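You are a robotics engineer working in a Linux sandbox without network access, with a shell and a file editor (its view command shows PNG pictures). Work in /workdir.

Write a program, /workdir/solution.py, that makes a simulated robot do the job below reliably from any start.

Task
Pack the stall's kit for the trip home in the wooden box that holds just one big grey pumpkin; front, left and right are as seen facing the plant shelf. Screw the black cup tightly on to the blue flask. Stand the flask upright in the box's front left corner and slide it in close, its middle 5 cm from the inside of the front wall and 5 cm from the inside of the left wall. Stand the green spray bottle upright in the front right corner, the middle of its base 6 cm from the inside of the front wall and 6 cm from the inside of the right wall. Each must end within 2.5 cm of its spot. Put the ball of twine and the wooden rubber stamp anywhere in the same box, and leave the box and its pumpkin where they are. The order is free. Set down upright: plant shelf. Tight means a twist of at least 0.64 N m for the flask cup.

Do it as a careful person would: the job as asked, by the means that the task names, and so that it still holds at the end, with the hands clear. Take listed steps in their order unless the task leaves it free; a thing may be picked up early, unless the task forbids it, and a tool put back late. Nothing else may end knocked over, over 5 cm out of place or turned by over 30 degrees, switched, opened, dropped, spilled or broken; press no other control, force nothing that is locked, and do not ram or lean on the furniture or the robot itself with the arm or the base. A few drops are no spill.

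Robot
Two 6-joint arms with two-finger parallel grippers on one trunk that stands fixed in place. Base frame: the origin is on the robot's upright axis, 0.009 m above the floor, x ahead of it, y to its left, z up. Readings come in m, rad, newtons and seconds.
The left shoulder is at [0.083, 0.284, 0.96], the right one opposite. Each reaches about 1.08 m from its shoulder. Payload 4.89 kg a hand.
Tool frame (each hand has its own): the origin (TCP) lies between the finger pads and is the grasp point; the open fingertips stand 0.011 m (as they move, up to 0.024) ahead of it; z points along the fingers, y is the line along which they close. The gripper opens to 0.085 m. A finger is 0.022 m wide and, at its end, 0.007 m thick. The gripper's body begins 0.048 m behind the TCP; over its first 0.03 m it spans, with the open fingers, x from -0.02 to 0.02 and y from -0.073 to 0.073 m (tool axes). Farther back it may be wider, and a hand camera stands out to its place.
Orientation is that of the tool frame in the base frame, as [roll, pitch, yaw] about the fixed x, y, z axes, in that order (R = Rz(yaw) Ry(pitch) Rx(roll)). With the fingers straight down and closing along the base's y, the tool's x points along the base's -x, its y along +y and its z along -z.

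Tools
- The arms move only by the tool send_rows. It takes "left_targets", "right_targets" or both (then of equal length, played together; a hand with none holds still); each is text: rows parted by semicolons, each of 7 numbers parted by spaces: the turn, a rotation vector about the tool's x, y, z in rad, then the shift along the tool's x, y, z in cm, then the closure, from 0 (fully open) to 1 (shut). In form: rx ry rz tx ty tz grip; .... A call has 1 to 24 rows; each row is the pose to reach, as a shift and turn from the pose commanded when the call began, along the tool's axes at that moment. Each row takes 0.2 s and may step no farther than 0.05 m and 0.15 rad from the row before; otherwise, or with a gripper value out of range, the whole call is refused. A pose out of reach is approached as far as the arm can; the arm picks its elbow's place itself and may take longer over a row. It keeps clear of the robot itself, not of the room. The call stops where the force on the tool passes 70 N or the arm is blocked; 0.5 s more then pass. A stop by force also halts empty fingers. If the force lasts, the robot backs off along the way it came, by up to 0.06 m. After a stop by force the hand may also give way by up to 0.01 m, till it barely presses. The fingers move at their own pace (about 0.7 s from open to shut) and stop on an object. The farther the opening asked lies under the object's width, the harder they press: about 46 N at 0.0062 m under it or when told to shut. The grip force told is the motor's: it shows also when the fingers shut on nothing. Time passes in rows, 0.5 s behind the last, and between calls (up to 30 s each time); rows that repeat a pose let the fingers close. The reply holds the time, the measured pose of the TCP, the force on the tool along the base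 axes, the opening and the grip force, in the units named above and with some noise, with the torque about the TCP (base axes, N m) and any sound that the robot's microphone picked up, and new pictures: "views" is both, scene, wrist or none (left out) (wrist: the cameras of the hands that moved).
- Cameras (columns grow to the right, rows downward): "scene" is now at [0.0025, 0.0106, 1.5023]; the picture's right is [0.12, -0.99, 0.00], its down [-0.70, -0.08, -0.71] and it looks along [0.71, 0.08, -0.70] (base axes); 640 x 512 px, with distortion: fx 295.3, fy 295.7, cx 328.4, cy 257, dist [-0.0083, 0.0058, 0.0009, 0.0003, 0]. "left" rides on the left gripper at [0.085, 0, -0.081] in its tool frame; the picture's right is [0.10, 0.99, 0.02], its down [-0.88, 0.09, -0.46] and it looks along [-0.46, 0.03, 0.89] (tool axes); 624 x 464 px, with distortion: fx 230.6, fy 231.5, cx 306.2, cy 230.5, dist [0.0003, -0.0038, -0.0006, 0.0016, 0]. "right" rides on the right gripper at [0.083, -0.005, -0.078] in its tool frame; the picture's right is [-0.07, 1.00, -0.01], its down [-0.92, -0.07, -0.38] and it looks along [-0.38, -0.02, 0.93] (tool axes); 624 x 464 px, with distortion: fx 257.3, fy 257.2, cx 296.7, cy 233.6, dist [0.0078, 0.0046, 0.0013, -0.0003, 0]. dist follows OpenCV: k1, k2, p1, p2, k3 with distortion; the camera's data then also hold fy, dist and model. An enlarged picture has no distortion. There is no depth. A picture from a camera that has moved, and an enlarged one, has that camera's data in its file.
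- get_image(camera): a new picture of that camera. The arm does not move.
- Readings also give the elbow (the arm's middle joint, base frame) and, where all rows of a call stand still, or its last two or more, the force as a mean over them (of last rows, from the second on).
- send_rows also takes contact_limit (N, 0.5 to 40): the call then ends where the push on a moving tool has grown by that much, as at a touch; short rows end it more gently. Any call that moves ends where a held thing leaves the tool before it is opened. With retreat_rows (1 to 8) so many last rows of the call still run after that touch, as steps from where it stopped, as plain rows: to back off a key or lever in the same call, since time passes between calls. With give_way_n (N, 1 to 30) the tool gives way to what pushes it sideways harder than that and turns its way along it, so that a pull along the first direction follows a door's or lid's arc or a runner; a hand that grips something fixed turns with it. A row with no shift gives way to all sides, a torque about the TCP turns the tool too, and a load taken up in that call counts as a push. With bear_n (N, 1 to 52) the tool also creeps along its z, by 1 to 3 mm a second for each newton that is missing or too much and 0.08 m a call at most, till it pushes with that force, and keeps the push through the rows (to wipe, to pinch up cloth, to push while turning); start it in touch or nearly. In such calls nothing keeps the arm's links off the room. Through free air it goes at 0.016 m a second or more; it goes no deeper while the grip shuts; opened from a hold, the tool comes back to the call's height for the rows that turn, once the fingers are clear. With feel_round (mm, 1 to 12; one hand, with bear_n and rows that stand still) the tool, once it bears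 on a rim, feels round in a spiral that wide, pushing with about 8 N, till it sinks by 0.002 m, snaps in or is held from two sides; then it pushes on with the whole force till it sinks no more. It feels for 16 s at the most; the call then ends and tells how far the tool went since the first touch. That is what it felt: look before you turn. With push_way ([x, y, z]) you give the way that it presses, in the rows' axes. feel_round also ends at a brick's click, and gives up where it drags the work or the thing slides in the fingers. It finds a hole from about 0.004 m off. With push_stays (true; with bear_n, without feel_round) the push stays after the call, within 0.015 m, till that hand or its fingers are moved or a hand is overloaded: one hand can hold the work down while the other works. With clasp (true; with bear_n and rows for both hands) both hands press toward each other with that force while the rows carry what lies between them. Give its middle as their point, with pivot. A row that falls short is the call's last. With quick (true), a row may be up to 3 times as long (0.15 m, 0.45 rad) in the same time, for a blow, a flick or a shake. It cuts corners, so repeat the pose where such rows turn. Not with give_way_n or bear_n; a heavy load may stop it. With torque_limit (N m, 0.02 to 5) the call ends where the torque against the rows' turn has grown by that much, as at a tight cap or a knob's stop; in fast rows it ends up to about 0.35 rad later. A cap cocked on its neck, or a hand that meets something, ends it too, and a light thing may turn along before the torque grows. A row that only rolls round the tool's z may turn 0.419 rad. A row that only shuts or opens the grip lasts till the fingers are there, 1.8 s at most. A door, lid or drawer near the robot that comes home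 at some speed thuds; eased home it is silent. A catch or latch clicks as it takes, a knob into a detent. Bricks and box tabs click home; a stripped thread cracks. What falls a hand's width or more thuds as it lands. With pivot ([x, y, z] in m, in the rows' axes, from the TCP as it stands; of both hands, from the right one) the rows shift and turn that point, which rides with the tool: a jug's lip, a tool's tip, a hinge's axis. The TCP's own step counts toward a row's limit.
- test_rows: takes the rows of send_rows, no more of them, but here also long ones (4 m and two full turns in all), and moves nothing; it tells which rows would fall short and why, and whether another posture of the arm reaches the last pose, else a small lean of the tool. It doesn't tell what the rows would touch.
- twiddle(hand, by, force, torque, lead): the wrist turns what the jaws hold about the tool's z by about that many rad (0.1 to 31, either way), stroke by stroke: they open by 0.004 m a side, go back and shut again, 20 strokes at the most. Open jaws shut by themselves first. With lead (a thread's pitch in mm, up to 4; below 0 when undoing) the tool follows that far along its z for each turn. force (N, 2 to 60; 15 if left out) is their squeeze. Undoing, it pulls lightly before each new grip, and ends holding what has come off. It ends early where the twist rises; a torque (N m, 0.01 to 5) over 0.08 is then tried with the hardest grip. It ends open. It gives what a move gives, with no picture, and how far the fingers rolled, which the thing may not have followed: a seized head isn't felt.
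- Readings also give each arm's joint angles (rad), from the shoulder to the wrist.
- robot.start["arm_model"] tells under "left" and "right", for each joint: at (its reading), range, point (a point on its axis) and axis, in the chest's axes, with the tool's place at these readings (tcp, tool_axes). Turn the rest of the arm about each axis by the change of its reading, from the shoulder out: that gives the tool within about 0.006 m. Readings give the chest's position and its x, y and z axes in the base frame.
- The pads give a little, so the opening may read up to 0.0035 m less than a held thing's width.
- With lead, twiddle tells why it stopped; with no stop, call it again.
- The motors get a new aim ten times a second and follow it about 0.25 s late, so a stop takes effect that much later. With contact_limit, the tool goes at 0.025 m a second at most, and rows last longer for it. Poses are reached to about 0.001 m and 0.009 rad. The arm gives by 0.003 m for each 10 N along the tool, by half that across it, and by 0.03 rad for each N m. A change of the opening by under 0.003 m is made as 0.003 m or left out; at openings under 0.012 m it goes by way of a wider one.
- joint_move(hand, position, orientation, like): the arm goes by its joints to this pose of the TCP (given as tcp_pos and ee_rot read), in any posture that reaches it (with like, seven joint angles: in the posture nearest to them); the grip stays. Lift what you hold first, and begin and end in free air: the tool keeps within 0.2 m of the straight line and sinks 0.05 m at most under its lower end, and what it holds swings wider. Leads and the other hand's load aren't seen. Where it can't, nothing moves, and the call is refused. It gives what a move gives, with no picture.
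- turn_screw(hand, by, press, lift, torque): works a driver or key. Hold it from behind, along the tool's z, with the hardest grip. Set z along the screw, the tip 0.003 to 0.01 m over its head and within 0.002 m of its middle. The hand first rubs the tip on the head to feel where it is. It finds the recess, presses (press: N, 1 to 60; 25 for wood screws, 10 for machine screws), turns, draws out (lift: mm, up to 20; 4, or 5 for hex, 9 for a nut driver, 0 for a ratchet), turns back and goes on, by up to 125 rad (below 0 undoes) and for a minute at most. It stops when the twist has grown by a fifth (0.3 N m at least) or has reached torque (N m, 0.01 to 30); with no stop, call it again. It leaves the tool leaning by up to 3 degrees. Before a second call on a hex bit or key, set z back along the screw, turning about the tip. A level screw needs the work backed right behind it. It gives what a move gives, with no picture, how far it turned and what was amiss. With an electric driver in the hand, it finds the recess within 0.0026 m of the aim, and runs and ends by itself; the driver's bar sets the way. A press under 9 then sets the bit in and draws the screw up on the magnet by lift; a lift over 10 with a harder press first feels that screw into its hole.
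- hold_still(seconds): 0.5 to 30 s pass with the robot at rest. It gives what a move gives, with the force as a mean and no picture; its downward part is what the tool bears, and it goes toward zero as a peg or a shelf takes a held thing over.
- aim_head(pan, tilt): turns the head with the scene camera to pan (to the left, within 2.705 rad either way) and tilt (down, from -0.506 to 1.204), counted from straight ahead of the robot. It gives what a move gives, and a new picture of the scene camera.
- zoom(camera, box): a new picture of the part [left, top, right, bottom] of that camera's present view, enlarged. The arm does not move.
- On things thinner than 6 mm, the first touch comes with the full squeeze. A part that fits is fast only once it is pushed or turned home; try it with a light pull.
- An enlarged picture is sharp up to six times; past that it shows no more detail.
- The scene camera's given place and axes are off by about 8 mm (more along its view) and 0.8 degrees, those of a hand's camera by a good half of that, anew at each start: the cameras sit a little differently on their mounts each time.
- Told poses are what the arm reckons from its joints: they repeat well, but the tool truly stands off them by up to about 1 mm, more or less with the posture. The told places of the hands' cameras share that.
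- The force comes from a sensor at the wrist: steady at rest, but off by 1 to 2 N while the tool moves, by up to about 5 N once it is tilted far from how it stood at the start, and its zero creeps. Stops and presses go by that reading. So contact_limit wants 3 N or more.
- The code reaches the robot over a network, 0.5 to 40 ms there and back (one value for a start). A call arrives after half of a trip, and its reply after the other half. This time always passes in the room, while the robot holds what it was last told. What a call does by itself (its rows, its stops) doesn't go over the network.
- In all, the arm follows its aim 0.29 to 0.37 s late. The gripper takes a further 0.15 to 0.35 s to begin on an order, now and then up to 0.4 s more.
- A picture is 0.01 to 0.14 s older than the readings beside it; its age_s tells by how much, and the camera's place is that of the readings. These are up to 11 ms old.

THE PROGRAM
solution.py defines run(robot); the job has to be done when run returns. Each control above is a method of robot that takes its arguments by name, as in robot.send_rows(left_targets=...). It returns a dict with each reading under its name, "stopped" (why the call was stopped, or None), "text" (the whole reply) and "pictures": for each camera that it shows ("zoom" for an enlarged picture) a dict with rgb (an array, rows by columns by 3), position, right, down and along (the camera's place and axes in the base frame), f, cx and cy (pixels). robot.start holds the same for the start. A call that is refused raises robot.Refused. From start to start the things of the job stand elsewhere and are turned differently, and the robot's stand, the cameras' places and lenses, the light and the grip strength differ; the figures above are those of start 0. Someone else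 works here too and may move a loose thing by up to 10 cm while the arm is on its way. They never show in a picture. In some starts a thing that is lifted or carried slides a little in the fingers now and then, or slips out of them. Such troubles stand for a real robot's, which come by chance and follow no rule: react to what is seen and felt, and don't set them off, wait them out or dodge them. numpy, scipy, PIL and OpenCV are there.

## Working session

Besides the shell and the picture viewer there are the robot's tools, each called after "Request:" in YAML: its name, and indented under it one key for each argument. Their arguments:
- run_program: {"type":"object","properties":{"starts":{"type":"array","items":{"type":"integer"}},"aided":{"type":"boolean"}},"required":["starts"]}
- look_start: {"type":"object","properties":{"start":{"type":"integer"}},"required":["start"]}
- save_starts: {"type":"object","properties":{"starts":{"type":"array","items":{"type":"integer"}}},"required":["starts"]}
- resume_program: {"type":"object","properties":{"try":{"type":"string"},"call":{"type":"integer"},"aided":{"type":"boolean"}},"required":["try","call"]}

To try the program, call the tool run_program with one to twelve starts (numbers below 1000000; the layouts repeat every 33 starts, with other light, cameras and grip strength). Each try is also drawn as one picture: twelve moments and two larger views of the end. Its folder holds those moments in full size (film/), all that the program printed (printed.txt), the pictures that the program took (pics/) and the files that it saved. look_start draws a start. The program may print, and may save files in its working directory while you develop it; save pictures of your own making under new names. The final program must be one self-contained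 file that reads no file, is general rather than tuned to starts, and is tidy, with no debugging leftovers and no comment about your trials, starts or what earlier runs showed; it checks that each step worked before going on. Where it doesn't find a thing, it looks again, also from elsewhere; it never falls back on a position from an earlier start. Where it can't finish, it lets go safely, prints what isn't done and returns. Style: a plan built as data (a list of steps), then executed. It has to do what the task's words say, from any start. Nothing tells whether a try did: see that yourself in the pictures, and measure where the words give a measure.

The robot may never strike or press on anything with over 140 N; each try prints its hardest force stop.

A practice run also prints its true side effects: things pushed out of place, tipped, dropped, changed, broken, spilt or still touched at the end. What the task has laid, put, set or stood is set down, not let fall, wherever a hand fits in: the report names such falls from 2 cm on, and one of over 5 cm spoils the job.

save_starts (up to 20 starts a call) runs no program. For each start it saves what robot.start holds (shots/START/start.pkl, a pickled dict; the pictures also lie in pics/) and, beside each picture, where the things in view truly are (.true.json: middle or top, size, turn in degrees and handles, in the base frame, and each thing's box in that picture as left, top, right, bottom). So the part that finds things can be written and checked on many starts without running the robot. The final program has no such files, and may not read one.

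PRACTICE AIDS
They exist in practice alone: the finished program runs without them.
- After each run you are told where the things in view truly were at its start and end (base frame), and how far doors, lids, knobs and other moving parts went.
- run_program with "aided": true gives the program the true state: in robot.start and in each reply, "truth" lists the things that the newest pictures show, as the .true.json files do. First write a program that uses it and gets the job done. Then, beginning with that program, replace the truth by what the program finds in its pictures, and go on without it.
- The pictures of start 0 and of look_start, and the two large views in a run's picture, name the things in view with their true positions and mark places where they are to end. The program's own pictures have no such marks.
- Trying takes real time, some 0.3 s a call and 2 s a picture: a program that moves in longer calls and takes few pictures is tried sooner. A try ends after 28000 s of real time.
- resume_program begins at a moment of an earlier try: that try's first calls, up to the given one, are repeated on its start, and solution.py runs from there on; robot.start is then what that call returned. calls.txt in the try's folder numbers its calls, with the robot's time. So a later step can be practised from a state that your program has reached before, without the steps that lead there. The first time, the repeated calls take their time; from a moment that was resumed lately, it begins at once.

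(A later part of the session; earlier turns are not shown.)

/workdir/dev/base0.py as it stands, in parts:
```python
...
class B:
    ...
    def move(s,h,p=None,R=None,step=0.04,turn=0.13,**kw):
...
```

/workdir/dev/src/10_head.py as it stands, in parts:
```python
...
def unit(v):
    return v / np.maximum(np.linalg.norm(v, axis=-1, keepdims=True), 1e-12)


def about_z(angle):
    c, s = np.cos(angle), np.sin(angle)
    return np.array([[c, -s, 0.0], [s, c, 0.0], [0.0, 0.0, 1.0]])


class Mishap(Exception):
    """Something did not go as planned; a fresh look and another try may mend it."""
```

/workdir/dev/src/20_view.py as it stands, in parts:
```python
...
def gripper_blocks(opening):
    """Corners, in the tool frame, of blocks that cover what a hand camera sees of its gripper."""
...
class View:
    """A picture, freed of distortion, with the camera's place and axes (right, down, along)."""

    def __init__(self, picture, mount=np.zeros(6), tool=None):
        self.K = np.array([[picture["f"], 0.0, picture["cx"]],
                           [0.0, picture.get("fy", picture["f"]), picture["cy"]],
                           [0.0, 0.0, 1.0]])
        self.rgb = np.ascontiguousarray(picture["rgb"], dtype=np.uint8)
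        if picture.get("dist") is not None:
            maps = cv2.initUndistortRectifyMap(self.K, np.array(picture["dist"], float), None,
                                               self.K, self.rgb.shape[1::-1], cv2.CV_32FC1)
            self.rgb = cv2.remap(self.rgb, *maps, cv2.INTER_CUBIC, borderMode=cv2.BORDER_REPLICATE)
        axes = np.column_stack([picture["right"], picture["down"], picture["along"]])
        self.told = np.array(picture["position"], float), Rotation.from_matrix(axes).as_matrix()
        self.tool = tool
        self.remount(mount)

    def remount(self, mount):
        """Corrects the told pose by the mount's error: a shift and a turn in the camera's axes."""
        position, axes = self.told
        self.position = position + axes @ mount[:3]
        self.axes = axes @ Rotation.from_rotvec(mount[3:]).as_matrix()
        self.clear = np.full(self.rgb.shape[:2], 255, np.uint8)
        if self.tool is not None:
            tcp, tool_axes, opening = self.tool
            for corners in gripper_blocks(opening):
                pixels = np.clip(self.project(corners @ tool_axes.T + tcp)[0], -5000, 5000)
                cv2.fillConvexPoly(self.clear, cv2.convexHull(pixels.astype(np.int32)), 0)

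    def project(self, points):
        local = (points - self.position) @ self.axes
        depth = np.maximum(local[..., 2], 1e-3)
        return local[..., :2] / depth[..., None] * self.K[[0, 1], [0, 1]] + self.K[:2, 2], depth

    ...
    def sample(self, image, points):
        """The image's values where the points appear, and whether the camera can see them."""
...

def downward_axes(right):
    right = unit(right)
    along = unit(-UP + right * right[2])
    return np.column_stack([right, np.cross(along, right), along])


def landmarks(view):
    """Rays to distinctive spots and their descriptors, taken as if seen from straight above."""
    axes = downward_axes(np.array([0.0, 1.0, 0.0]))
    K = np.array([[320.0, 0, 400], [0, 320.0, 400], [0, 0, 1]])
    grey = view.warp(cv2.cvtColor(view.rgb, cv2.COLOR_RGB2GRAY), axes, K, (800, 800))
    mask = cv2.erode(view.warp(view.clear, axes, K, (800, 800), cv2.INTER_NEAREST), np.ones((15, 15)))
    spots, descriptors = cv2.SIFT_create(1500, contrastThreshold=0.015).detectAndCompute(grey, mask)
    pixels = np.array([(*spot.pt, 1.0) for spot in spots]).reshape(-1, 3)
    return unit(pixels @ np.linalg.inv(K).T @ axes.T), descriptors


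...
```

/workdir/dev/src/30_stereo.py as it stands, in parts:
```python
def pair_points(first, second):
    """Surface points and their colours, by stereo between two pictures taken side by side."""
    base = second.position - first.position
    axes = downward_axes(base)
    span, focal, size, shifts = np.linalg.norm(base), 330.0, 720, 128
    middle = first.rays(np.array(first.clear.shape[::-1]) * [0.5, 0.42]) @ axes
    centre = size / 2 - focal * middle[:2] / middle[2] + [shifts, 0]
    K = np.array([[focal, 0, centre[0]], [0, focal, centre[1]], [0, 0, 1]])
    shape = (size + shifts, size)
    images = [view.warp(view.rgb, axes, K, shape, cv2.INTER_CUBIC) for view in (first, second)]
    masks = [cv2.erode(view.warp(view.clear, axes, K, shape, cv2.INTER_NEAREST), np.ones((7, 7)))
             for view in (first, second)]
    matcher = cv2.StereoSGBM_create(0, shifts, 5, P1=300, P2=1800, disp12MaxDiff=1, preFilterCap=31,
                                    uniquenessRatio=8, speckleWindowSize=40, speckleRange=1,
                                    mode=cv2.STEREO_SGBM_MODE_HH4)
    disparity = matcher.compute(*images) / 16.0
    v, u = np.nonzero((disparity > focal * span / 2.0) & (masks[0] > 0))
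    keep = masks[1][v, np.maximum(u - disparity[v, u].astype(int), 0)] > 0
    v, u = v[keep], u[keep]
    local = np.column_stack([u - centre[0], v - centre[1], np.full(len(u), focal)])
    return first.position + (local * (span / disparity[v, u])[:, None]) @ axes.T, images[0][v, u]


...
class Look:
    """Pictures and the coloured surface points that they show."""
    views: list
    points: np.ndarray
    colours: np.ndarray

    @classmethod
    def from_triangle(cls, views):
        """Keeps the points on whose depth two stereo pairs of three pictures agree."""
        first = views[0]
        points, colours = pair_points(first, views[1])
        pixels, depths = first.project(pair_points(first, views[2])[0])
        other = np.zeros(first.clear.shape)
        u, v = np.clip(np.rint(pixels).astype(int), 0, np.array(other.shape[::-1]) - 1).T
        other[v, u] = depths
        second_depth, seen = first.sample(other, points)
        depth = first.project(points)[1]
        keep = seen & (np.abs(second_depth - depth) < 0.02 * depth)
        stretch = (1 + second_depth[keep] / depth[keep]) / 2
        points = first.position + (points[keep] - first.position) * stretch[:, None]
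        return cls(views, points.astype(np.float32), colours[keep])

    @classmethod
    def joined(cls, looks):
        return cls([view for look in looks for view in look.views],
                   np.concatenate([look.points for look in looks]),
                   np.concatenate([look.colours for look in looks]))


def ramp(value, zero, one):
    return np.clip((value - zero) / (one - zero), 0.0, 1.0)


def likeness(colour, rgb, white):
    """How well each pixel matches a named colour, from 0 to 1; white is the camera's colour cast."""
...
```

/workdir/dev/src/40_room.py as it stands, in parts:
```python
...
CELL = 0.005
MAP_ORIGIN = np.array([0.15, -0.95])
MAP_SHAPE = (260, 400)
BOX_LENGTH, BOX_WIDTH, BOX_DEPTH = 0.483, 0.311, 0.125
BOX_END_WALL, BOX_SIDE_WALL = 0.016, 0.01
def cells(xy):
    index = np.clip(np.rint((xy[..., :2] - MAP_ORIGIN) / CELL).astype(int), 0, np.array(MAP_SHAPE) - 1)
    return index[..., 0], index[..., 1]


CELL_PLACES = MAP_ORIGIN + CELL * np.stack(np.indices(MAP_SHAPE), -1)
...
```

```bash
cd /workdir/dev/src && cat > 15_things.py <<'EOF'


# ---------------------------------------------------------------- the things

@dataclass(frozen=True)
class Part:
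    """A convex stack of rings (height, half length, half width), with its colour if that is plain."""
    colour: str
    rings: tuple

    def raised(self, height):
        return Part(self.colour, tuple((ring[0] + height, *ring[1:]) for ring in self.rings))


def turned(colour, *profile):
    """A round part, from pairs of height and radius."""
    return Part(colour, tuple((height, radius, radius) for height, radius in profile))


@dataclass(frozen=True, eq=False)
class Kind:
    """A thing's parts, from its foot up, and how high and how wide it is where the fingers take it."""
    name: str
    parts: tuple
    grip_height: float
    grip_width: float
    flat_sided: bool = False

    @property
    def radius(self):
        return max(ring[1] for part in self.parts for ring in part.rings)

    @property
    def height(self):
        return self.parts[-1].rings[-1][0]


CUP_SEAT = 0.199
CUP_SHELL = turned("black", (0.001, 0.037), (0.058, 0.033), (0.064, 0.0305), (0.066, 0.026))
FLASK_BODY = (turned(None, (0.0, 0.038), (0.014, 0.038)),
              turned("blue", (0.014, 0.0375), (0.19, 0.0375), (0.197, 0.032)))

CUP = Kind("cup", (CUP_SHELL,), 0.034, 0.072)
FLASK = Kind("flask", (*FLASK_BODY, turned("blue", (0.197, 0.0285), (0.251, 0.0285))), 0.225, 0.057)
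SHUT_FLASK = Kind("flask", (*FLASK_BODY, CUP_SHELL.raised(CUP_SEAT)), 0.234, 0.072)
SPRAY = Kind("spray bottle",
             (Part("green", ((0.002, 0.04, 0.023), (0.01, 0.043, 0.026), (0.075, 0.043, 0.026),
                             (0.095, 0.037, 0.024), (0.138, 0.015, 0.015))),
              turned("green", (0.138, 0.014), (0.162, 0.014)),
              turned(None, (0.162, 0.017), (0.181, 0.017)),
              Part(None, ((0.181, 0.057, 0.013), (0.225, 0.057, 0.013)))),
             0.21, 0.023, flat_sided=True)
TWINE = Kind("ball of twine",
             (turned("tan", *((0.0342 * (1 - np.cos(a)), 0.036 * np.sin(a))
                              for a in np.linspace(0.05, np.pi - 0.05, 9))),), 0.033, 0.07)
STAMP = Kind("rubber stamp",
             (Part("tan", ((0.0, 0.031, 0.016), (0.018, 0.031, 0.016))),
              turned("tan", (0.018, 0.008), (0.062, 0.0155), (0.073, 0.011), (0.078, 0.003))),
             0.057, 0.031)


def ring_points(rings, count=36):
    """Points round each ring. Oblong rings are a little boxy."""
    angle = np.linspace(0, 2 * np.pi, count, endpoint=False)
    points = []
    for height, long, wide in rings:
        power = 2.0 if long < 1.2 * wide else 2.6
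        norm = (np.abs(np.cos(angle)) ** power + np.abs(np.sin(angle)) ** power) ** (1 / power)
        points.append(np.column_stack([long * np.cos(angle) / norm, wide * np.sin(angle) / norm,
                                       np.full(count, height)]))
    return np.concatenate(points)


@dataclass(frozen=True, eq=False)
class Thing:
    """A thing as last seen: the middle of its foot, its axes (z from foot to top) and its scale."""
    kind: Kind
    foot: np.ndarray
    axes: np.ndarray
    scale: float = 1.0

    @property
    def upright(self):
        return self.axes[2, 2] > 0.95

    @property
    def yaw(self):
        return np.arctan2(self.axes[1, 0], self.axes[0, 0])

    @property
    def middle(self):
        return self.place(UP * self.kind.height / 2)

    @property
    def grip_point(self):
        return self.place(UP * self.kind.grip_height)

    @property
    def grip_width(self):
        return self.scale * self.kind.grip_width

    def place(self, local):
        return self.foot + self.scale * local @ self.axes.T

    def surface(self, spacing):
        points = []
        for part in self.kind.parts:
            known = np.array(part.rings).T
            heights = np.linspace(known[0, 0], known[0, -1], int(np.ptp(known[0]) / spacing) + 2)
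            rings = zip(heights, *(np.interp(heights, known[0], size) for size in known[1:]))
            points.append(ring_points(rings, int(0.24 / spacing)))
        return self.place(np.concatenate(points))
EOF
python - <<'EOF'
import re
s=open('20_view.py').read()
s=s.replace('''def downward_axes(right):
    right = unit(right)
    along = unit(-UP + right * right[2])
    return np.column_stack([right, np.cross(along, right), along])
''','''def camera_axes(right, toward):
    right = unit(right)
    along = unit(toward - right * (right @ toward))
    return np.column_stack([right, np.cross(along, right), along])
''').replace('downward_axes(np.array([0.0, 1.0, 0.0]))','camera_axes(np.array([0.0, 1.0, 0.0]), -UP)')
s=s.replace('''def __init__(self, picture, mount=np.zeros(6), tool=None):''','''def __init__(self, picture, mount, tcp, hand_axes, opening):''')
s=s.replace('''        self.tool = tool
        self.remount(mount)
''','''        self.facing = hand_axes[:, 2]
        self.blocks = [tcp + corners @ hand_axes.T for corners in gripper_blocks(opening)]
        self.remount(mount)
''')
s=s.replace('''        if self.tool is not None:
            tcp, tool_axes, opening = self.tool
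            for corners in gripper_blocks(opening):
                pixels = np.clip(self.project(corners @ tool_axes.T + tcp)[0], -5000, 5000)
                cv2.fillConvexPoly(self.clear, cv2.convexHull(pixels.astype(np.int32)), 0)
''','''        for corners in self.blocks:
            self.hide(corners)

    def hide(self, points):
        """Takes what lies behind the hull of these points as unseen."""
        pixels = np.clip(self.project(points)[0], -5000, 5000)
        cv2.fillConvexPoly(self.clear, cv2.convexHull(pixels.astype(np.int32)), 0)
''').replace('hand_axes','tool_axes')
open('20_view.py','w').write(s)
s=open('30_stereo.py').read()
s=s.replace('downward_axes(base)','camera_axes(base, first.facing)')
s=s.replace('''    views: list
    points''','''    views: list
    points''')
open('30_stereo.py','w').write(s)

s=open('40_room.py').read()
s+='''
    def footprint(self, thing, margin):
        """The map cells under the thing and within a margin round it."""
        corners = cv2.convexHull(np.column_stack(cells(thing.surface(0.01))[::-1]).astype(np.int32))
        outside = cv2.fillConvexPoly(np.ones(MAP_SHAPE, np.uint8), corners, 0)
        return cv2.distanceTransform(outside, cv2.DIST_L2, 5) * CELL <= margin

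    def note(self, thing):
        """Keeps the thing's place; the map holds only what is not known as a thing."""
        self.things[thing.kind.name] = thing
        ground = self.ground(CELL_PLACES)
        under = self.footprint(thing, 0.016) & np.isfinite(ground)
        self.heights[under] = ground[under]

    def obstacles(self, without=None):
        """Heights of all that stands about, but for the thing of that name; nowhere below the table."""
        inset = self.box.inset(CELL_PLACES)
        floor = self.box.origin[2]
        heights = np.maximum(self.heights, np.where(inset > 0, floor, self.table))
        heights[(inset > 0) & (inset < 0.012)] = floor
        heights[(inset <= 0) & (inset > -BOX_END_WALL)] = floor + BOX_DEPTH
        for name, thing in self.things.items():
            if name != without:
                points = thing.surface(0.004)
                np.maximum.at(heights, cells(points), points[:, 2])
        return cv2.morphologyEx(heights, cv2.MORPH_CLOSE, np.ones((5, 5)))

    def table_spots(self, radius):
        """Places on the table, well in from its edges, that were seen to be bare that far round."""
        inset = ndimage.distance_transform_edt(self.on_table) * CELL - 0.03
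        bare = ndimage.uniform_filter(1.0 * (np.abs(self.heights - self.table) < 0.007), int(2 * radius / CELL))
        good = (inset > radius + 0.025) & (bare > 0.6)
        places = CELL_PLACES[::5, ::5][good[::5, ::5]]
        return np.column_stack([places, np.full(len(places), self.table)])
'''
open('40_room.py','w').write(s)
EOF
cat > 50_find.py <<'EOF'


# ---------------------------------------------------------------- finding the things

def outline(thing, view):
    """For each coloured part: its colour, points on its open outline and their normals in the picture."""
    parts, hulls = thing.kind.parts, []
    for part in parts:
        points = thing.place(ring_points(part.rings))
        pixels = np.clip(view.project(points)[0], -3000, 3000).astype(np.float32)
        order = cv2.convexHull(pixels, returnPoints=False).ravel()
        hulls.append((points[order], pixels[order]))
    for index, (part, (points, pixels)) in enumerate(zip(parts, hulls)):
        if part.colour is None:
            continue
        covers = [hulls[k][1] for k, other in enumerate(parts)
                  if k > index or (k < index and other.colour == part.colour)]
        loop = np.vstack([points, points[:1]])
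        run = np.append(0, np.cumsum(np.linalg.norm(np.diff(loop, axis=0), axis=1)))
        marks = np.arange(0, run[-1], 0.004)
        samples = np.column_stack([np.interp(marks, run, loop[:, k]) for k in range(3)])
        along = (np.roll(pixels, -1, 0) - pixels)[np.searchsorted(run, marks, "right") - 1]
        free = np.array([all(cv2.pointPolygonTest(cover, tuple(pixel), True) < -1 for cover in covers)
                         for pixel in view.project(samples)[0]], bool)
        free &= view.sample(view.clear, samples)[1]
        if free.sum() > 5:
            yield part.colour, samples[free], unit(along[free, ::-1] * [1, -1])


def nearest_edges(view, match, points, normals, reach):
    """Where the colour ends, looking along each normal, and how sharply it does so."""
    pixels, depth = view.project(points)
    span = int(np.clip(reach * view.K[0, 0] / np.median(depth), 3, 40))
    steps = np.arange(-span - 2, span + 2.1, 0.5)
    grid = (pixels[:, None] + steps[:, None] * normals[:, None]).astype(np.float32)
    inside, colour = (cv2.remap(image, grid, None, cv2.INTER_LINEAR, borderMode=cv2.BORDER_REPLICATE)
                      for image in (match, view.rgb))
    drop = np.clip(inside[:, :-8] - inside[:, 8:], 0, 0.6)
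    change = np.linalg.norm(colour[:, 2:-6].astype(float) - colour[:, 6:-2], axis=2)
    best = (drop * change).argmax(1)
    return pixels + steps[4:-4][best, None] * normals, drop[np.arange(len(best)), best]


def fit_outline(thing, views, white, free="xy", reach=0.016):
    """Moves the thing till its outline lies on the colours' edges. Also gives the share that fits.

    free names what may change: x, y, z, the turn about the upright (t) and the scale (s).
    """
    slots = ["xyzts".index(letter) for letter in free]
    colours = {part.colour for part in thing.kind.parts} - {None}
    matches = [{colour: likeness(colour, view.rgb, white) for colour in colours} for view in views]

    def moved(values):
        change = np.zeros(5)
        change[slots] = values
        return replace(thing, foot=thing.foot + change[:3], scale=thing.scale + 10 * change[4],
                       axes=about_z(20 * change[3]) @ thing.axes)

    def misses(values):
        trial = moved(values)
        parts = [0.05 * values]
        for view, local, normals, edges in found:
            pixels, depth = view.project(trial.place(local))
            parts.append(np.sum((pixels - edges) * normals, 1) * depth / view.K[0, 0])
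        return np.concatenate(parts)

    for search in (reach, reach, reach / 2, 0.004, 0.003):
        found, total = [], 0
        for view, match in zip(views, matches):
            for colour, points, normals in outline(thing, view):
                edges, drop = nearest_edges(view, match[colour], points, normals, search)
                local = (points - thing.foot) @ thing.axes / thing.scale
                found.append((view, local[drop > 0.2], normals[drop > 0.2], edges[drop > 0.2]))
                total += len(points)
        if sum(len(entry[1]) for entry in found) < 12 * len(views):
            return thing, 0.0
        result = least_squares(misses, np.zeros(len(slots)), loss="cauchy", f_scale=search / 4, x_scale=0.01)
        thing = moved(result.x)
    return thing, np.sum(np.abs(result.fun[len(slots):]) < 0.0022) / total


def heaps(points, spread):
    """Places over which the points heap up, the densest first."""
    covered = np.zeros(MAP_SHAPE, np.float32)
    covered[cells(points)] = 1
    density = cv2.GaussianBlur(covered, (0, 0), spread / CELL)
    peaks = (density == ndimage.maximum_filter(density, 9)) & (density > 0.12)
    return CELL_PLACES[peaks][np.argsort(-density[peaks])]


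def distances(points, xy):
    return np.linalg.norm(points[..., :2] - xy[:2], axis=-1)


def long_way(offsets):
    """The direction, as an angle, in which the offsets spread the most."""
    x, y = np.linalg.eigh(offsets[:, :2].T @ offsets[:, :2])[1][:, 1]
    return np.arctan2(y, x)


class Finder:
    """Finds things in one look. Its points have their height over the ground in place of z."""

    def __init__(self, room, look, white):
        self.room, self.views, self.white = room, look.views, white
        points = look.points - UP * room.ground(look.points)[:, None]
        keep = np.nonzero((points[:, 2] > -0.02) & (points[:, 2] < 0.3))[0]
        voxels = np.rint(points[keep] / 0.002).astype(np.int64) @ [1, 1 << 12, 1 << 24]
        keep = keep[np.unique(voxels, return_index=True)[1]]
        self.points, self.colours = points[keep], look.colours[keep]

    def coloured(self, colour, low, high):
        layer = (self.points[:, 2] > low) & (self.points[:, 2] < high)
        if not layer.any():
            return self.points[layer]
        return self.points[layer][likeness(colour, self.colours[layer], self.white) > 0.5]

    def standing(self, kind, xy, yaw=0.0, scale=1.0):
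        return Thing(kind, np.append(xy[:2], self.room.ground(xy)), about_z(yaw), scale)

    def fit(self, guess, free="xy"):
        views = self.views if len(self.views) <= 3 else self.views[::3]
        views = sorted(views, key=lambda view: distances(view.position, guess.foot))[:4]
        return fit_outline(guess, views, self.white, free)

    def guesses(self, kind, colour, low, high):
        """The thing where it was, and stood wherever its colour reaches from low toward high."""
        if kind.name in self.room.things:
            yield self.room.things[kind.name]
        points = self.coloured(colour, low, high)
        for xy in heaps(points, 0.022)[:6]:
            near = points[distances(points, xy) < 0.055]
            if len(near) >= 60 and np.percentile(near[:, 2], 97) > (low + high) / 2:
                middle = np.percentile(near, [3, 97], axis=0).mean(0)
                if np.isfinite(self.room.ground(middle)):
                    yield self.standing(kind, middle, long_way(near - near.mean(0)))

    def cups(self):
        for guess in self.guesses(CUP, "black", 0.025, 0.08):
            cup, share = self.fit(guess)
            yield cup, share / 0.4

    def flasks(self):
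        for guess in self.guesses(FLASK, "blue", 0.1, 0.24):
            for kind in (FLASK, SHUT_FLASK):
                flask, share = self.fit(replace(guess, kind=kind))
                yield flask, share / 0.3

    def bottles(self):
        for guess in self.guesses(SPRAY, "green", 0.04, 0.17):
            bottle, share = self.fit(guess, "xyt")
            head = self.points[(distances(self.points, bottle.foot) < 0.05)
                               & (np.abs(self.points[:, 2] - 0.215) < 0.018)]
            if len(head) > 60:
                bottle = replace(bottle, axes=about_z(long_way(head - bottle.foot)))
            yield bottle, share / 0.25

    def balls(self):
        """Tan domes of about the twine's size that rest on the ground."""
        tan = self.coloured("tan", 0.025, 0.09)
        for xy in heaps(tan[tan[:, 2] > 0.045], 0.014)[:12]:
            near = tan[distances(tan, xy) < 0.045]
            if len(near) < 150:
                continue

            def misses(ball, points=near):
                return np.linalg.norm((points - ball[:3]) / [1, 1, 0.95], axis=1) - ball[3]

            ball = least_squares(lambda b: np.append(misses(b), 3 * (b[2] - 0.95 * b[3])),
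                                 [*xy, 0.034, 0.036], loss="soft_l1", f_scale=0.0015, x_scale=0.01).x
            around = self.points[(distances(self.points, ball) < ball[3] + 0.012) & (self.points[:, 2] > 0.025)]
            fitting = near[np.abs(misses(ball)) < 0.005]
            cover = len(set(zip(*cells(fitting)))) * CELL ** 2 / (np.pi * ball[3] ** 2)
            if 0.029 < ball[3] < 0.0425 and abs(ball[2] - 0.95 * ball[3]) < 0.009:
                yield (self.standing(TWINE, ball, scale=ball[3] / 0.036),
                       min(cover, 1.0) * len(fitting) / max(len(around), len(fitting)) / 0.5)

    def stamps(self):
        """Small tan knobs as high as the stamp's, with nothing high close round them."""
        tan = self.coloured("tan", 0.045, 0.095)
        for xy in heaps(tan, 0.008)[:25]:
            near = tan[distances(tan, xy) < 0.022]
            if len(near) < 40 or not 0.066 < np.percentile(near[:, 2], 92) < 0.09:
                continue
            knob = least_squares(lambda k: np.linalg.norm(near - k, axis=1) - 0.0155, [*xy, 0.062],
                                 loss="soft_l1", f_scale=0.002, x_scale=0.01,
                                 bounds=([*(xy - 0.012), 0.057], [*(xy + 0.012), 0.067])).x
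            away = distances(self.points, knob)
            high = np.sum((away < 0.038) & (self.points[:, 2] > 0.045))
            cover = len(set(zip(*cells(near)))) * CELL ** 2 / (np.pi * 0.0155 ** 2)
            block = self.points[(away < 0.036) & (np.abs(self.points[:, 2] - 0.018) < 0.007)]
            yield (self.standing(STAMP, knob, long_way(block - knob)),
                   min(cover, 1.0) * (len(near) / max(high, len(near))) ** 2 / 0.5)

    def find(self, name):
        """The thing of that name, or None. A score of 1 passes; nearness to its last place counts."""
        search = {CUP.name: self.cups, FLASK.name: self.flasks, SPRAY.name: self.bottles,
                  TWINE.name: self.balls, STAMP.name: self.stamps}[name]
        last = self.room.things.get(name)
        best, best_score = None, 0.0
        for thing, score in search():
            trace("candidate", thing, score)
            if score >= 1 and np.isfinite(thing.foot[2]):
                score /= 1 if last is None else 1 + 3 * distances(thing.middle, last.middle)
                if score > best_score:
                    best, best_score = thing, score
        return best
EOF
cat > 60_arm.py <<'EOF'


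# ---------------------------------------------------------------- the arms
# A stance is five numbers: the TCP's place, the hand's heading, and its lean toward that heading.

JAW = 0.085
UPPER_ARM, FOREARM, WRIST_OFFSET, WRIST_LINK, HAND_LENGTH = 0.425, 0.392, 0.134, 0.1, 0.242
ROWS_PER_CALL = 24


def stance_at(place, heading, lean):
    return np.stack(np.broadcast_arrays(*np.moveaxis(place, -1, 0), heading, lean), -1)


def hand_axes(stance):
    heading, lean = stance[..., 3], stance[..., 4]
    y = np.stack([-np.sin(heading), np.cos(heading), np.zeros_like(heading)], -1)
    z = np.stack([np.sin(lean) * np.cos(heading), np.sin(lean) * np.sin(heading), -np.cos(lean)], -1)
    return np.stack([np.cross(y, z), y, z], -1)


def shifted(stance, offset):
    return stance_at(stance[..., :3] + offset, stance[..., 3], stance[..., 4])


def backed(stance, distance):
    return shifted(stance, -distance * hand_axes(stance)[..., 2])


def hand_balls(opening):
    """Balls (x, y, z, radius) in the tool frame that cover the gripper, its camera and the last joint."""
    balls = [(0.085, 0, -0.08, 0.03), (0.06, 0, -0.115, 0.026), (0, 0, -0.075, 0.027),
             (0, 0, -0.11, 0.042), (0, 0, -0.15, 0.042), (0, 0, -0.19, 0.044),
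             (0, 0, -HAND_LENGTH, 0.052), (0, 0, -0.275, 0.045)]
    for side in (-1, 1):
        balls += [(0, side * (opening / 2 + 0.002), 0.002, 0.011),
                  (0, side * (opening / 2 + 0.006), -0.016, 0.014),
                  (0, side * (opening / 2 + 0.011), -0.04, 0.02),
                  (0, side * 0.048, -0.065, 0.025), (0, side * 0.03, -0.095, 0.028)]
    return np.array(balls)


class Arm:
    """One arm with its gripper and camera. Both arms share one record of the latest readings."""

    def __init__(self, robot, side, readings):
        self.robot, self.side, self.readings = robot, side, readings
        self.sign = 1 if side == "left" else -1
        self.base = np.add(readings["chest position"], readings["arm_model"][side]["point"][0])
        self.rest = np.array([0.42, 0.62 * self.sign, 1.2, 0.5 * self.sign, 0.0])
        self.closure = 0.0
        self.mount = np.zeros(6)
        self.white = np.ones(3)

    def read(self, name):
        return np.array(self.readings[f"{self.side}_{name}"], float)

    @property
    def opening(self):
        return float(self.read("gripper_width"))

    @property
    def axes(self):
        return Rotation.from_euler("xyz", self.read("ee_rot")).as_matrix()

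    @property
    def stance(self):
        place, (_, y, z) = self.read("tcp_pos"), self.axes.T
        swing = self.swing(place - HAND_LENGTH * z)
        heading = swing + (np.arctan2(-y[0], y[1]) - swing + np.pi) % (2 * np.pi) - np.pi
        return stance_at(place, heading, np.arctan2(z @ about_z(heading)[:, 0], -z[2]))

    def swing(self, wrist):
        """The direction of the arm's plane when the wrist is there."""
        x, y = np.moveaxis(wrist - self.base, -1, 0)[:2]
        return np.arctan2(y, x) + self.sign * np.arcsin(WRIST_OFFSET / np.maximum(np.hypot(x, y), 0.14))

    def body(self, stance, opening):
        """Centres and radii of balls that cover hand and forearm, and the slack to the arm's limits."""
        axes, balls = hand_axes(stance), hand_balls(opening)
        wrist = stance[..., :3] - HAND_LENGTH * axes[..., 2]
        swing = self.swing(wrist)
        across = np.stack([-np.sin(swing), np.cos(swing), np.zeros_like(swing)], -1)
        link = np.cross(axes[..., 2], across)
        inner = wrist - WRIST_LINK * unit(link)
        outer = inner + self.sign * WRIST_OFFSET * across
        span, toward = np.linalg.norm(outer - self.base, axis=-1), unit(outer - self.base)
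        out = ((span ** 2 + UPPER_ARM ** 2 - FOREARM ** 2) / (2 * span))[..., None]
        rise = np.sqrt(np.maximum(UPPER_ARM ** 2 - out ** 2, 0))
        elbow = self.base + out * toward + rise * np.cross(toward, across)
        joints = [((wrist + inner) / 2, 0.045), (inner, 0.054), (1.35 * inner - 0.35 * wrist, 0.045),
                  ((inner + outer) / 2, 0.045), (outer, 0.064)]
        joints += [(outer + share * (elbow - outer), 0.052) for share in (0.17, 0.34, 0.5, 0.67, 0.84)]
        joints += [(elbow, 0.085)]
        centres = np.concatenate([stance[..., None, :3] + balls[:, :3] @ np.swapaxes(axes, -1, -2),
                                  np.stack([centre for centre, _ in joints], -2)], -2)
        slack = np.min([0.805 - span, span - 0.22, distances(wrist, np.zeros(2)) - 0.26,
                        0.2 * (2.85 - np.abs(stance[..., 3] - swing)),
                        0.2 * (np.linalg.norm(link, axis=-1) - 0.5)], axis=0)
        return centres, np.append(balls[:, 3], [radius for _, radius in joints]), slack

    def call(self, control, **arguments):
        try:
            reply = getattr(self.robot, control)(**arguments)
        except self.robot.Refused as refusal:
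            raise Mishap(f"the {self.side} arm refused: {refusal}") from refusal
        self.readings.update(reply)
        return reply

    def send(self, rows, **options):
        """Sends rows of turn and shift. Tells whether a limit of force or torque ended them."""
        text = "; ".join(" ".join(f"{value:.5f}" for value in (*row, self.closure)) for row in rows)
        stopped = self.call("send_rows", **{f"{self.side}_targets": text}, **options)["stopped"]
        if stopped and "asked" not in stopped:
            raise Mishap(stopped)
        return bool(stopped)

    def follow(self, *stances, step=0.042, settle=0, **options):
        """Moves through the stances, by step in each row. Tells whether a touch ended the move."""
        path = [self.stance]
        for stance in stances:
            change = stance - path[-1]
            length = max(np.linalg.norm(change[:3]), 0.34 * np.linalg.norm(change[3:]))
            path += list(np.linspace(path[-1], stance, int(length / step) + 2)[1:])
        path = np.array(path[1:] + path[-1:] * settle)
        for rows in np.array_split(path, -(-len(path) // ROWS_PER_CALL)):
            turns = Rotation.from_matrix(self.axes.T @ hand_axes(rows)).as_rotvec()
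            shifts = 100 * (rows[:, :3] - self.read("tcp_pos")) @ self.axes
            if self.send(np.hstack([turns, shifts]), **options):
                return True
            miss = self.stance - rows[-1]
            if np.linalg.norm(miss[:3]) > 0.015 or np.linalg.norm(miss[3:]) > 0.08:
                raise Mishap(f"the {self.side} arm fell short")
        return False

    def grip(self, opening):
        self.closure = 1 - opening / JAW
        self.send(np.zeros((2, 6)))

    def view(self, stance):
        """Goes to the stance, comes to rest and takes a picture."""
        self.follow(stance, settle=4, views="wrist")
        return View(self.readings["pictures"][self.side], self.mount, self.read("tcp_pos"), self.axes,
                    self.opening)

    def triangle(self, stance, span):
        """Three pictures from round the stance, span apart."""
        x, y, _ = hand_axes(stance).T
        upward = -x if stance[4] > 0.1 else x
        return [self.view(shifted(stance, span * offset)) for offset in (-y / 2, y / 2, 0.87 * upward)]
EOF
cat > 70_plan.py <<'EOF'


# ---------------------------------------------------------------- planning

HEADINGS = np.radians(np.arange(-210, 211, 15))
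LEANS = np.radians([0, -15, 15, -30, 30, -45, 45])
STANDOFF = 0.085
TRAVEL_HEIGHT = 0.32
NO_GO = 100.0
VOXEL = 2 * CELL


def opening_for(thing):
    return min(JAW, thing.grip_width + 0.036)


@dataclass(frozen=True)
class Transfer:
    """One hand takes a thing in one stance and sets it down in another, coming down by drop."""
    arm: Arm
    thing: Thing
    pick: np.ndarray
    put: np.ndarray
    drop: float
    cost: float

    def carried(self, stance):
        """The thing as it hangs in the hand in that stance."""
        turn = hand_axes(stance) @ hand_axes(self.pick).T
        return replace(self.thing, foot=stance[:3] + turn @ (self.thing.foot - self.pick[:3]),
                       axes=turn @ self.thing.axes)


class Planner:
    """Chooses stances and ways by how far they keep the arm from the room and from its own limits."""

    def __init__(self, room, without=None):
        self.room = room
        heights = room.obstacles(without).reshape(MAP_SHAPE[0] // 2, 2, -1, 2).max((1, 3))
        self.origin = np.append(MAP_ORIGIN + CELL / 2, room.table - 0.05)
        levels = self.origin[2] + VOXEL * np.arange(80)
        squares = np.clip(levels - heights[..., None], 0, 0.12).astype(np.float32) ** 2
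        bowl = -(VOXEL * np.arange(-12, 13)) ** 2
        for shape in ((-1, 1, 1), (1, -1, 1)):
            squares = ndimage.grey_erosion(squares, structure=bowl.reshape(shape))
        self.field = np.sqrt(squares)

    def mind(self, arm):
        """Counts that arm, as it stands, as part of the room."""
        offsets = np.stack(np.indices((25, 25, 25)), -1).reshape(-1, 3) - 12
        for centre, radius in zip(*arm.body(arm.stance, arm.opening)[:2]):
            index = np.rint((centre - self.origin) / VOXEL).astype(int) + offsets
            index = np.clip(index, 0, np.array(self.field.shape) - 2)
            gaps = np.linalg.norm(self.origin + VOXEL * index - centre, axis=1) - radius
            np.minimum.at(self.field, tuple(index.T), gaps)
        return self

    def clearance(self, points):
        index = np.moveaxis((points - self.origin) / VOXEL, -1, 0)
        return ndimage.map_coordinates(self.field, index, order=1, mode="nearest")

    def strain(self, arm, stance, opening, load=None, margin=0.035):
        """A cost for each stance: nothing when it is roomy, over NO_GO when it can't be taken."""
        centres, radii, slack = arm.body(stance, opening)
        gaps = self.clearance(centres) - radii
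        cost = np.sum(ramp(gaps, margin, 0) ** 2, -1) + 2 * ramp(slack, 0.03, 0) ** 2
        least = np.minimum(gaps.min(-1) - 0.005, slack)
        if load is not None:
            gap = self.clearance(stance[..., None, :3] + load @ np.swapaxes(hand_axes(stance), -1, -2)).min(-1)
            cost += 6 * ramp(gap, margin, 0) ** 2
            least = np.minimum(least, gap - 0.008)
        return cost + NO_GO * (least < 0) * (1 - 20 * least)

    def reaching(self, arm, stance, opening, rise):
        """The cost of coming into each stance along the fingers and of rising straight up from it."""
        return (self.strain(arm, stance, opening) + self.strain(arm, backed(stance, STANDOFF), opening + 0.02)
                + self.strain(arm, shifted(stance, rise * UP), opening, margin=0.01) + 2 * stance[..., 4] ** 2)

    def standing_costs(self, arm, thing, spots, rise, leans):
        """Stances that hold the thing upright on the spots, and their costs, by lean, heading and spot."""
        stances = stance_at(spots + UP * thing.scale * thing.kind.grip_height,
                            HEADINGS[:, None], leans[:, None, None])
        return stances, self.reaching(arm, stances, opening_for(thing), rise)

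    def leans(self, thing):
        return LEANS[:5] if thing.kind.flat_sided else LEANS

    def transfer(self, arm, thing, spots, drop, extra=0.0, leans=None):
        """The best way for this arm to stand the thing on one of the spots; extra is by heading and spot."""
        leans = self.leans(thing) if leans is None else leans
        headings = thing.yaw + np.pi * np.arange(-2, 3) if thing.kind.flat_sided else HEADINGS
        picks = stance_at(thing.grip_point, headings, leans[:, None])
        puts, put_costs = self.standing_costs(arm, thing, spots, drop, leans)
        costs = (self.reaching(arm, picks, opening_for(thing), 0.06)[:, :, None, None]
                 + 0.25 * np.abs(headings[:, None] - HEADINGS)[:, :, None]
                 + 0.1 * np.abs(headings - arm.swing(thing.foot))[:, None, None]
                 + (put_costs + extra)[:, None])
        lean, first, second, spot = np.unravel_index(costs.argmin(), costs.shape)
        return Transfer(arm, thing, picks[lean, first], puts[lean, second, spot], drop, costs.min())

    def onward_costs(self, arm, thing, spots, goals, drop):
        """By heading and spot: what it costs the arm to take the thing on from there to a goal."""
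        leans = self.leans(thing)
        last = self.standing_costs(arm, thing, goals, drop, leans)[1].min((1, 2))
        costs = (self.standing_costs(arm, thing, spots, 0.06, leans)[1] + last[:, None, None]).min(0)
        alike = (np.abs(np.sin(HEADINGS[:, None] - HEADINGS)) < 0.01) | (not thing.kind.flat_sided)
        return np.where(alike[:, :, None], costs, np.inf).min(1)

    def crowding(self, thing, spots):
        """A cost for each spot by how near the thing would stand to others there."""
        edge = ring_points([(0.04, thing.kind.radius, thing.kind.radius)], 16)
        gap = self.clearance(spots[:, None] + np.vstack([edge, edge * [0.5, 0.5, 1]])).min(1)
        return 4 * ramp(gap, 0.035, 0.015) + NO_GO * (gap < 0.015)

    def side_holds(self, arm, spots):
        """For a flask on each spot: the best stance that holds it from the side, and its cost."""
        bearing = np.arctan2(*(spots - arm.base).T[1::-1])
        options = np.array(list(itertools.product((0.15, 0.17), np.radians(np.arange(-50, 31, 10)),
                                                  np.radians((80, 72)))))
        height, turn, lean = options.T[:, :, None]
        stances = stance_at(spots + height[..., None] * UP, bearing + turn, lean)
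        stances = backed(stances, 0.016 * np.cos(lean)[..., None])
        costs = sum(self.strain(arm, backed(stances, back), JAW) for back in (0, 0.06, 0.12))
        costs += 0.5 * np.abs(turn + 0.15) + 3 * np.cos(lean) + 10 * (height - 0.15)
        return stances[costs.argmin(0), np.arange(len(spots))], costs.min(0)

    def twisting(self, arm, spots):
        """For a flask on each spot: the cost of rolling this hand about over its cup."""
        headings = arm.swing(spots) + np.linspace(-2.6, 2.6, 12)[:, None]
        stances = stance_at(spots + UP * SHUT_FLASK.grip_height, headings, 0.0)
        return self.reaching(arm, stances, JAW, 0.1).max(0)

    def viewpoints(self, arm, place):
        """Stances high up from which the hand's camera sees the place well, the best first, with costs."""
        heading, lean, aim = (grid.ravel() for grid in
                              np.meshgrid(HEADINGS, (-0.2, 0.0, 0.2, 0.4, 0.6), (0.05, 0.2, 0.35)))
        x, _, z = np.moveaxis(hand_axes(stance_at(place, heading, lean)), -1, 0)
        ray = np.cos(aim)[:, None] * z - np.sin(aim)[:, None] * x
        near = place - 0.085 * x + 0.08 * z
        distance = (near[:, 2] - self.room.table - TRAVEL_HEIGHT - 0.01) / ray[:, 2]
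        stances = stance_at(near - distance[:, None] * ray, heading, lean)
        costs = sum(self.strain(arm, shifted(stances, side * 0.035 * x), JAW + 0.04) for side in (-1, 1))
        costs += 6 * (lean + aim - 0.38) ** 2 + 0.15 * np.abs(heading - arm.stance[3])
        order = np.argsort(costs)
        return stances[order], costs[order]

    def route(self, arm, start, goal, opening, load=None):
        """Stances that lead from start to goal: high up with an empty hand, low with a load."""
        shares = np.linspace(0, 1, 16, endpoint=False)[:, None] + 1 / 32

        def costs(vias):
            ends = [np.broadcast_to(end, (len(vias), 1, 5)) for end in (start, goal)]
            corners = np.concatenate([ends[0], vias, ends[1]], 1)
            legs = np.diff(corners, axis=1)
            path = corners[:, :-1, None] + shares * legs[:, :, None]
            flat = np.linalg.norm(legs * [1, 1, 0, 0.12, 0.25], axis=-1)
            height = path[..., 2] - self.room.table
            level = 4 * ramp(height, TRAVEL_HEIGHT, 0.24) if load is None else 2 * np.maximum(height, 0)
            strain = self.strain(arm, path, opening, load, margin=0.045)
            total = (1 + 4 * strain.mean(-1)) * (np.hypot(flat, legs[..., 2]) + 0.01) + level.mean(-1) * flat
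            return total.sum(1), strain.max((1, 2))

        def arch(first, second, pull):
            vias = np.array([start, (start + goal) / 2, goal])
            vias[:, 2] = np.maximum(vias[:, 2], self.room.table + np.array([first, max(first, second), second]))
            vias[:, :2] += pull * unit(arm.base[:2] - vias[:, :2])
            return vias

        heights = (0.0, 0.16, 0.24, 0.33, 0.39, 0.46)
        trials = np.array([arch(*shape) for shape in itertools.product(heights, heights, (0.0, 0.05, 0.1))])
        chance = np.random.default_rng(0)
        for spread in (0.1, 0.1, 0.07, 0.05, 0.04, 0.03, 0.02, 0.015, 0.01, 0.0):
            total, worst = costs(trials)
            best, worst = trials[total.argmin()], worst[total.argmin()]
            jumps = chance.normal(0, spread, (90, 3, 5)) * [1, 1, 0.7, 3, 1.5 * (load is None)]
            trials = np.concatenate([[best], best + jumps * (chance.random((90, 3, 1)) < 0.6)])
        at_ends = self.strain(arm, np.array([start, goal]), opening, load, margin=0.045).max()
        if worst >= max(NO_GO, 1.1 * at_ends):
            raise Mishap(f"no clear way for the {arm.side} arm")
        return [*best, goal]
EOF
```

```text
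(no output)
```

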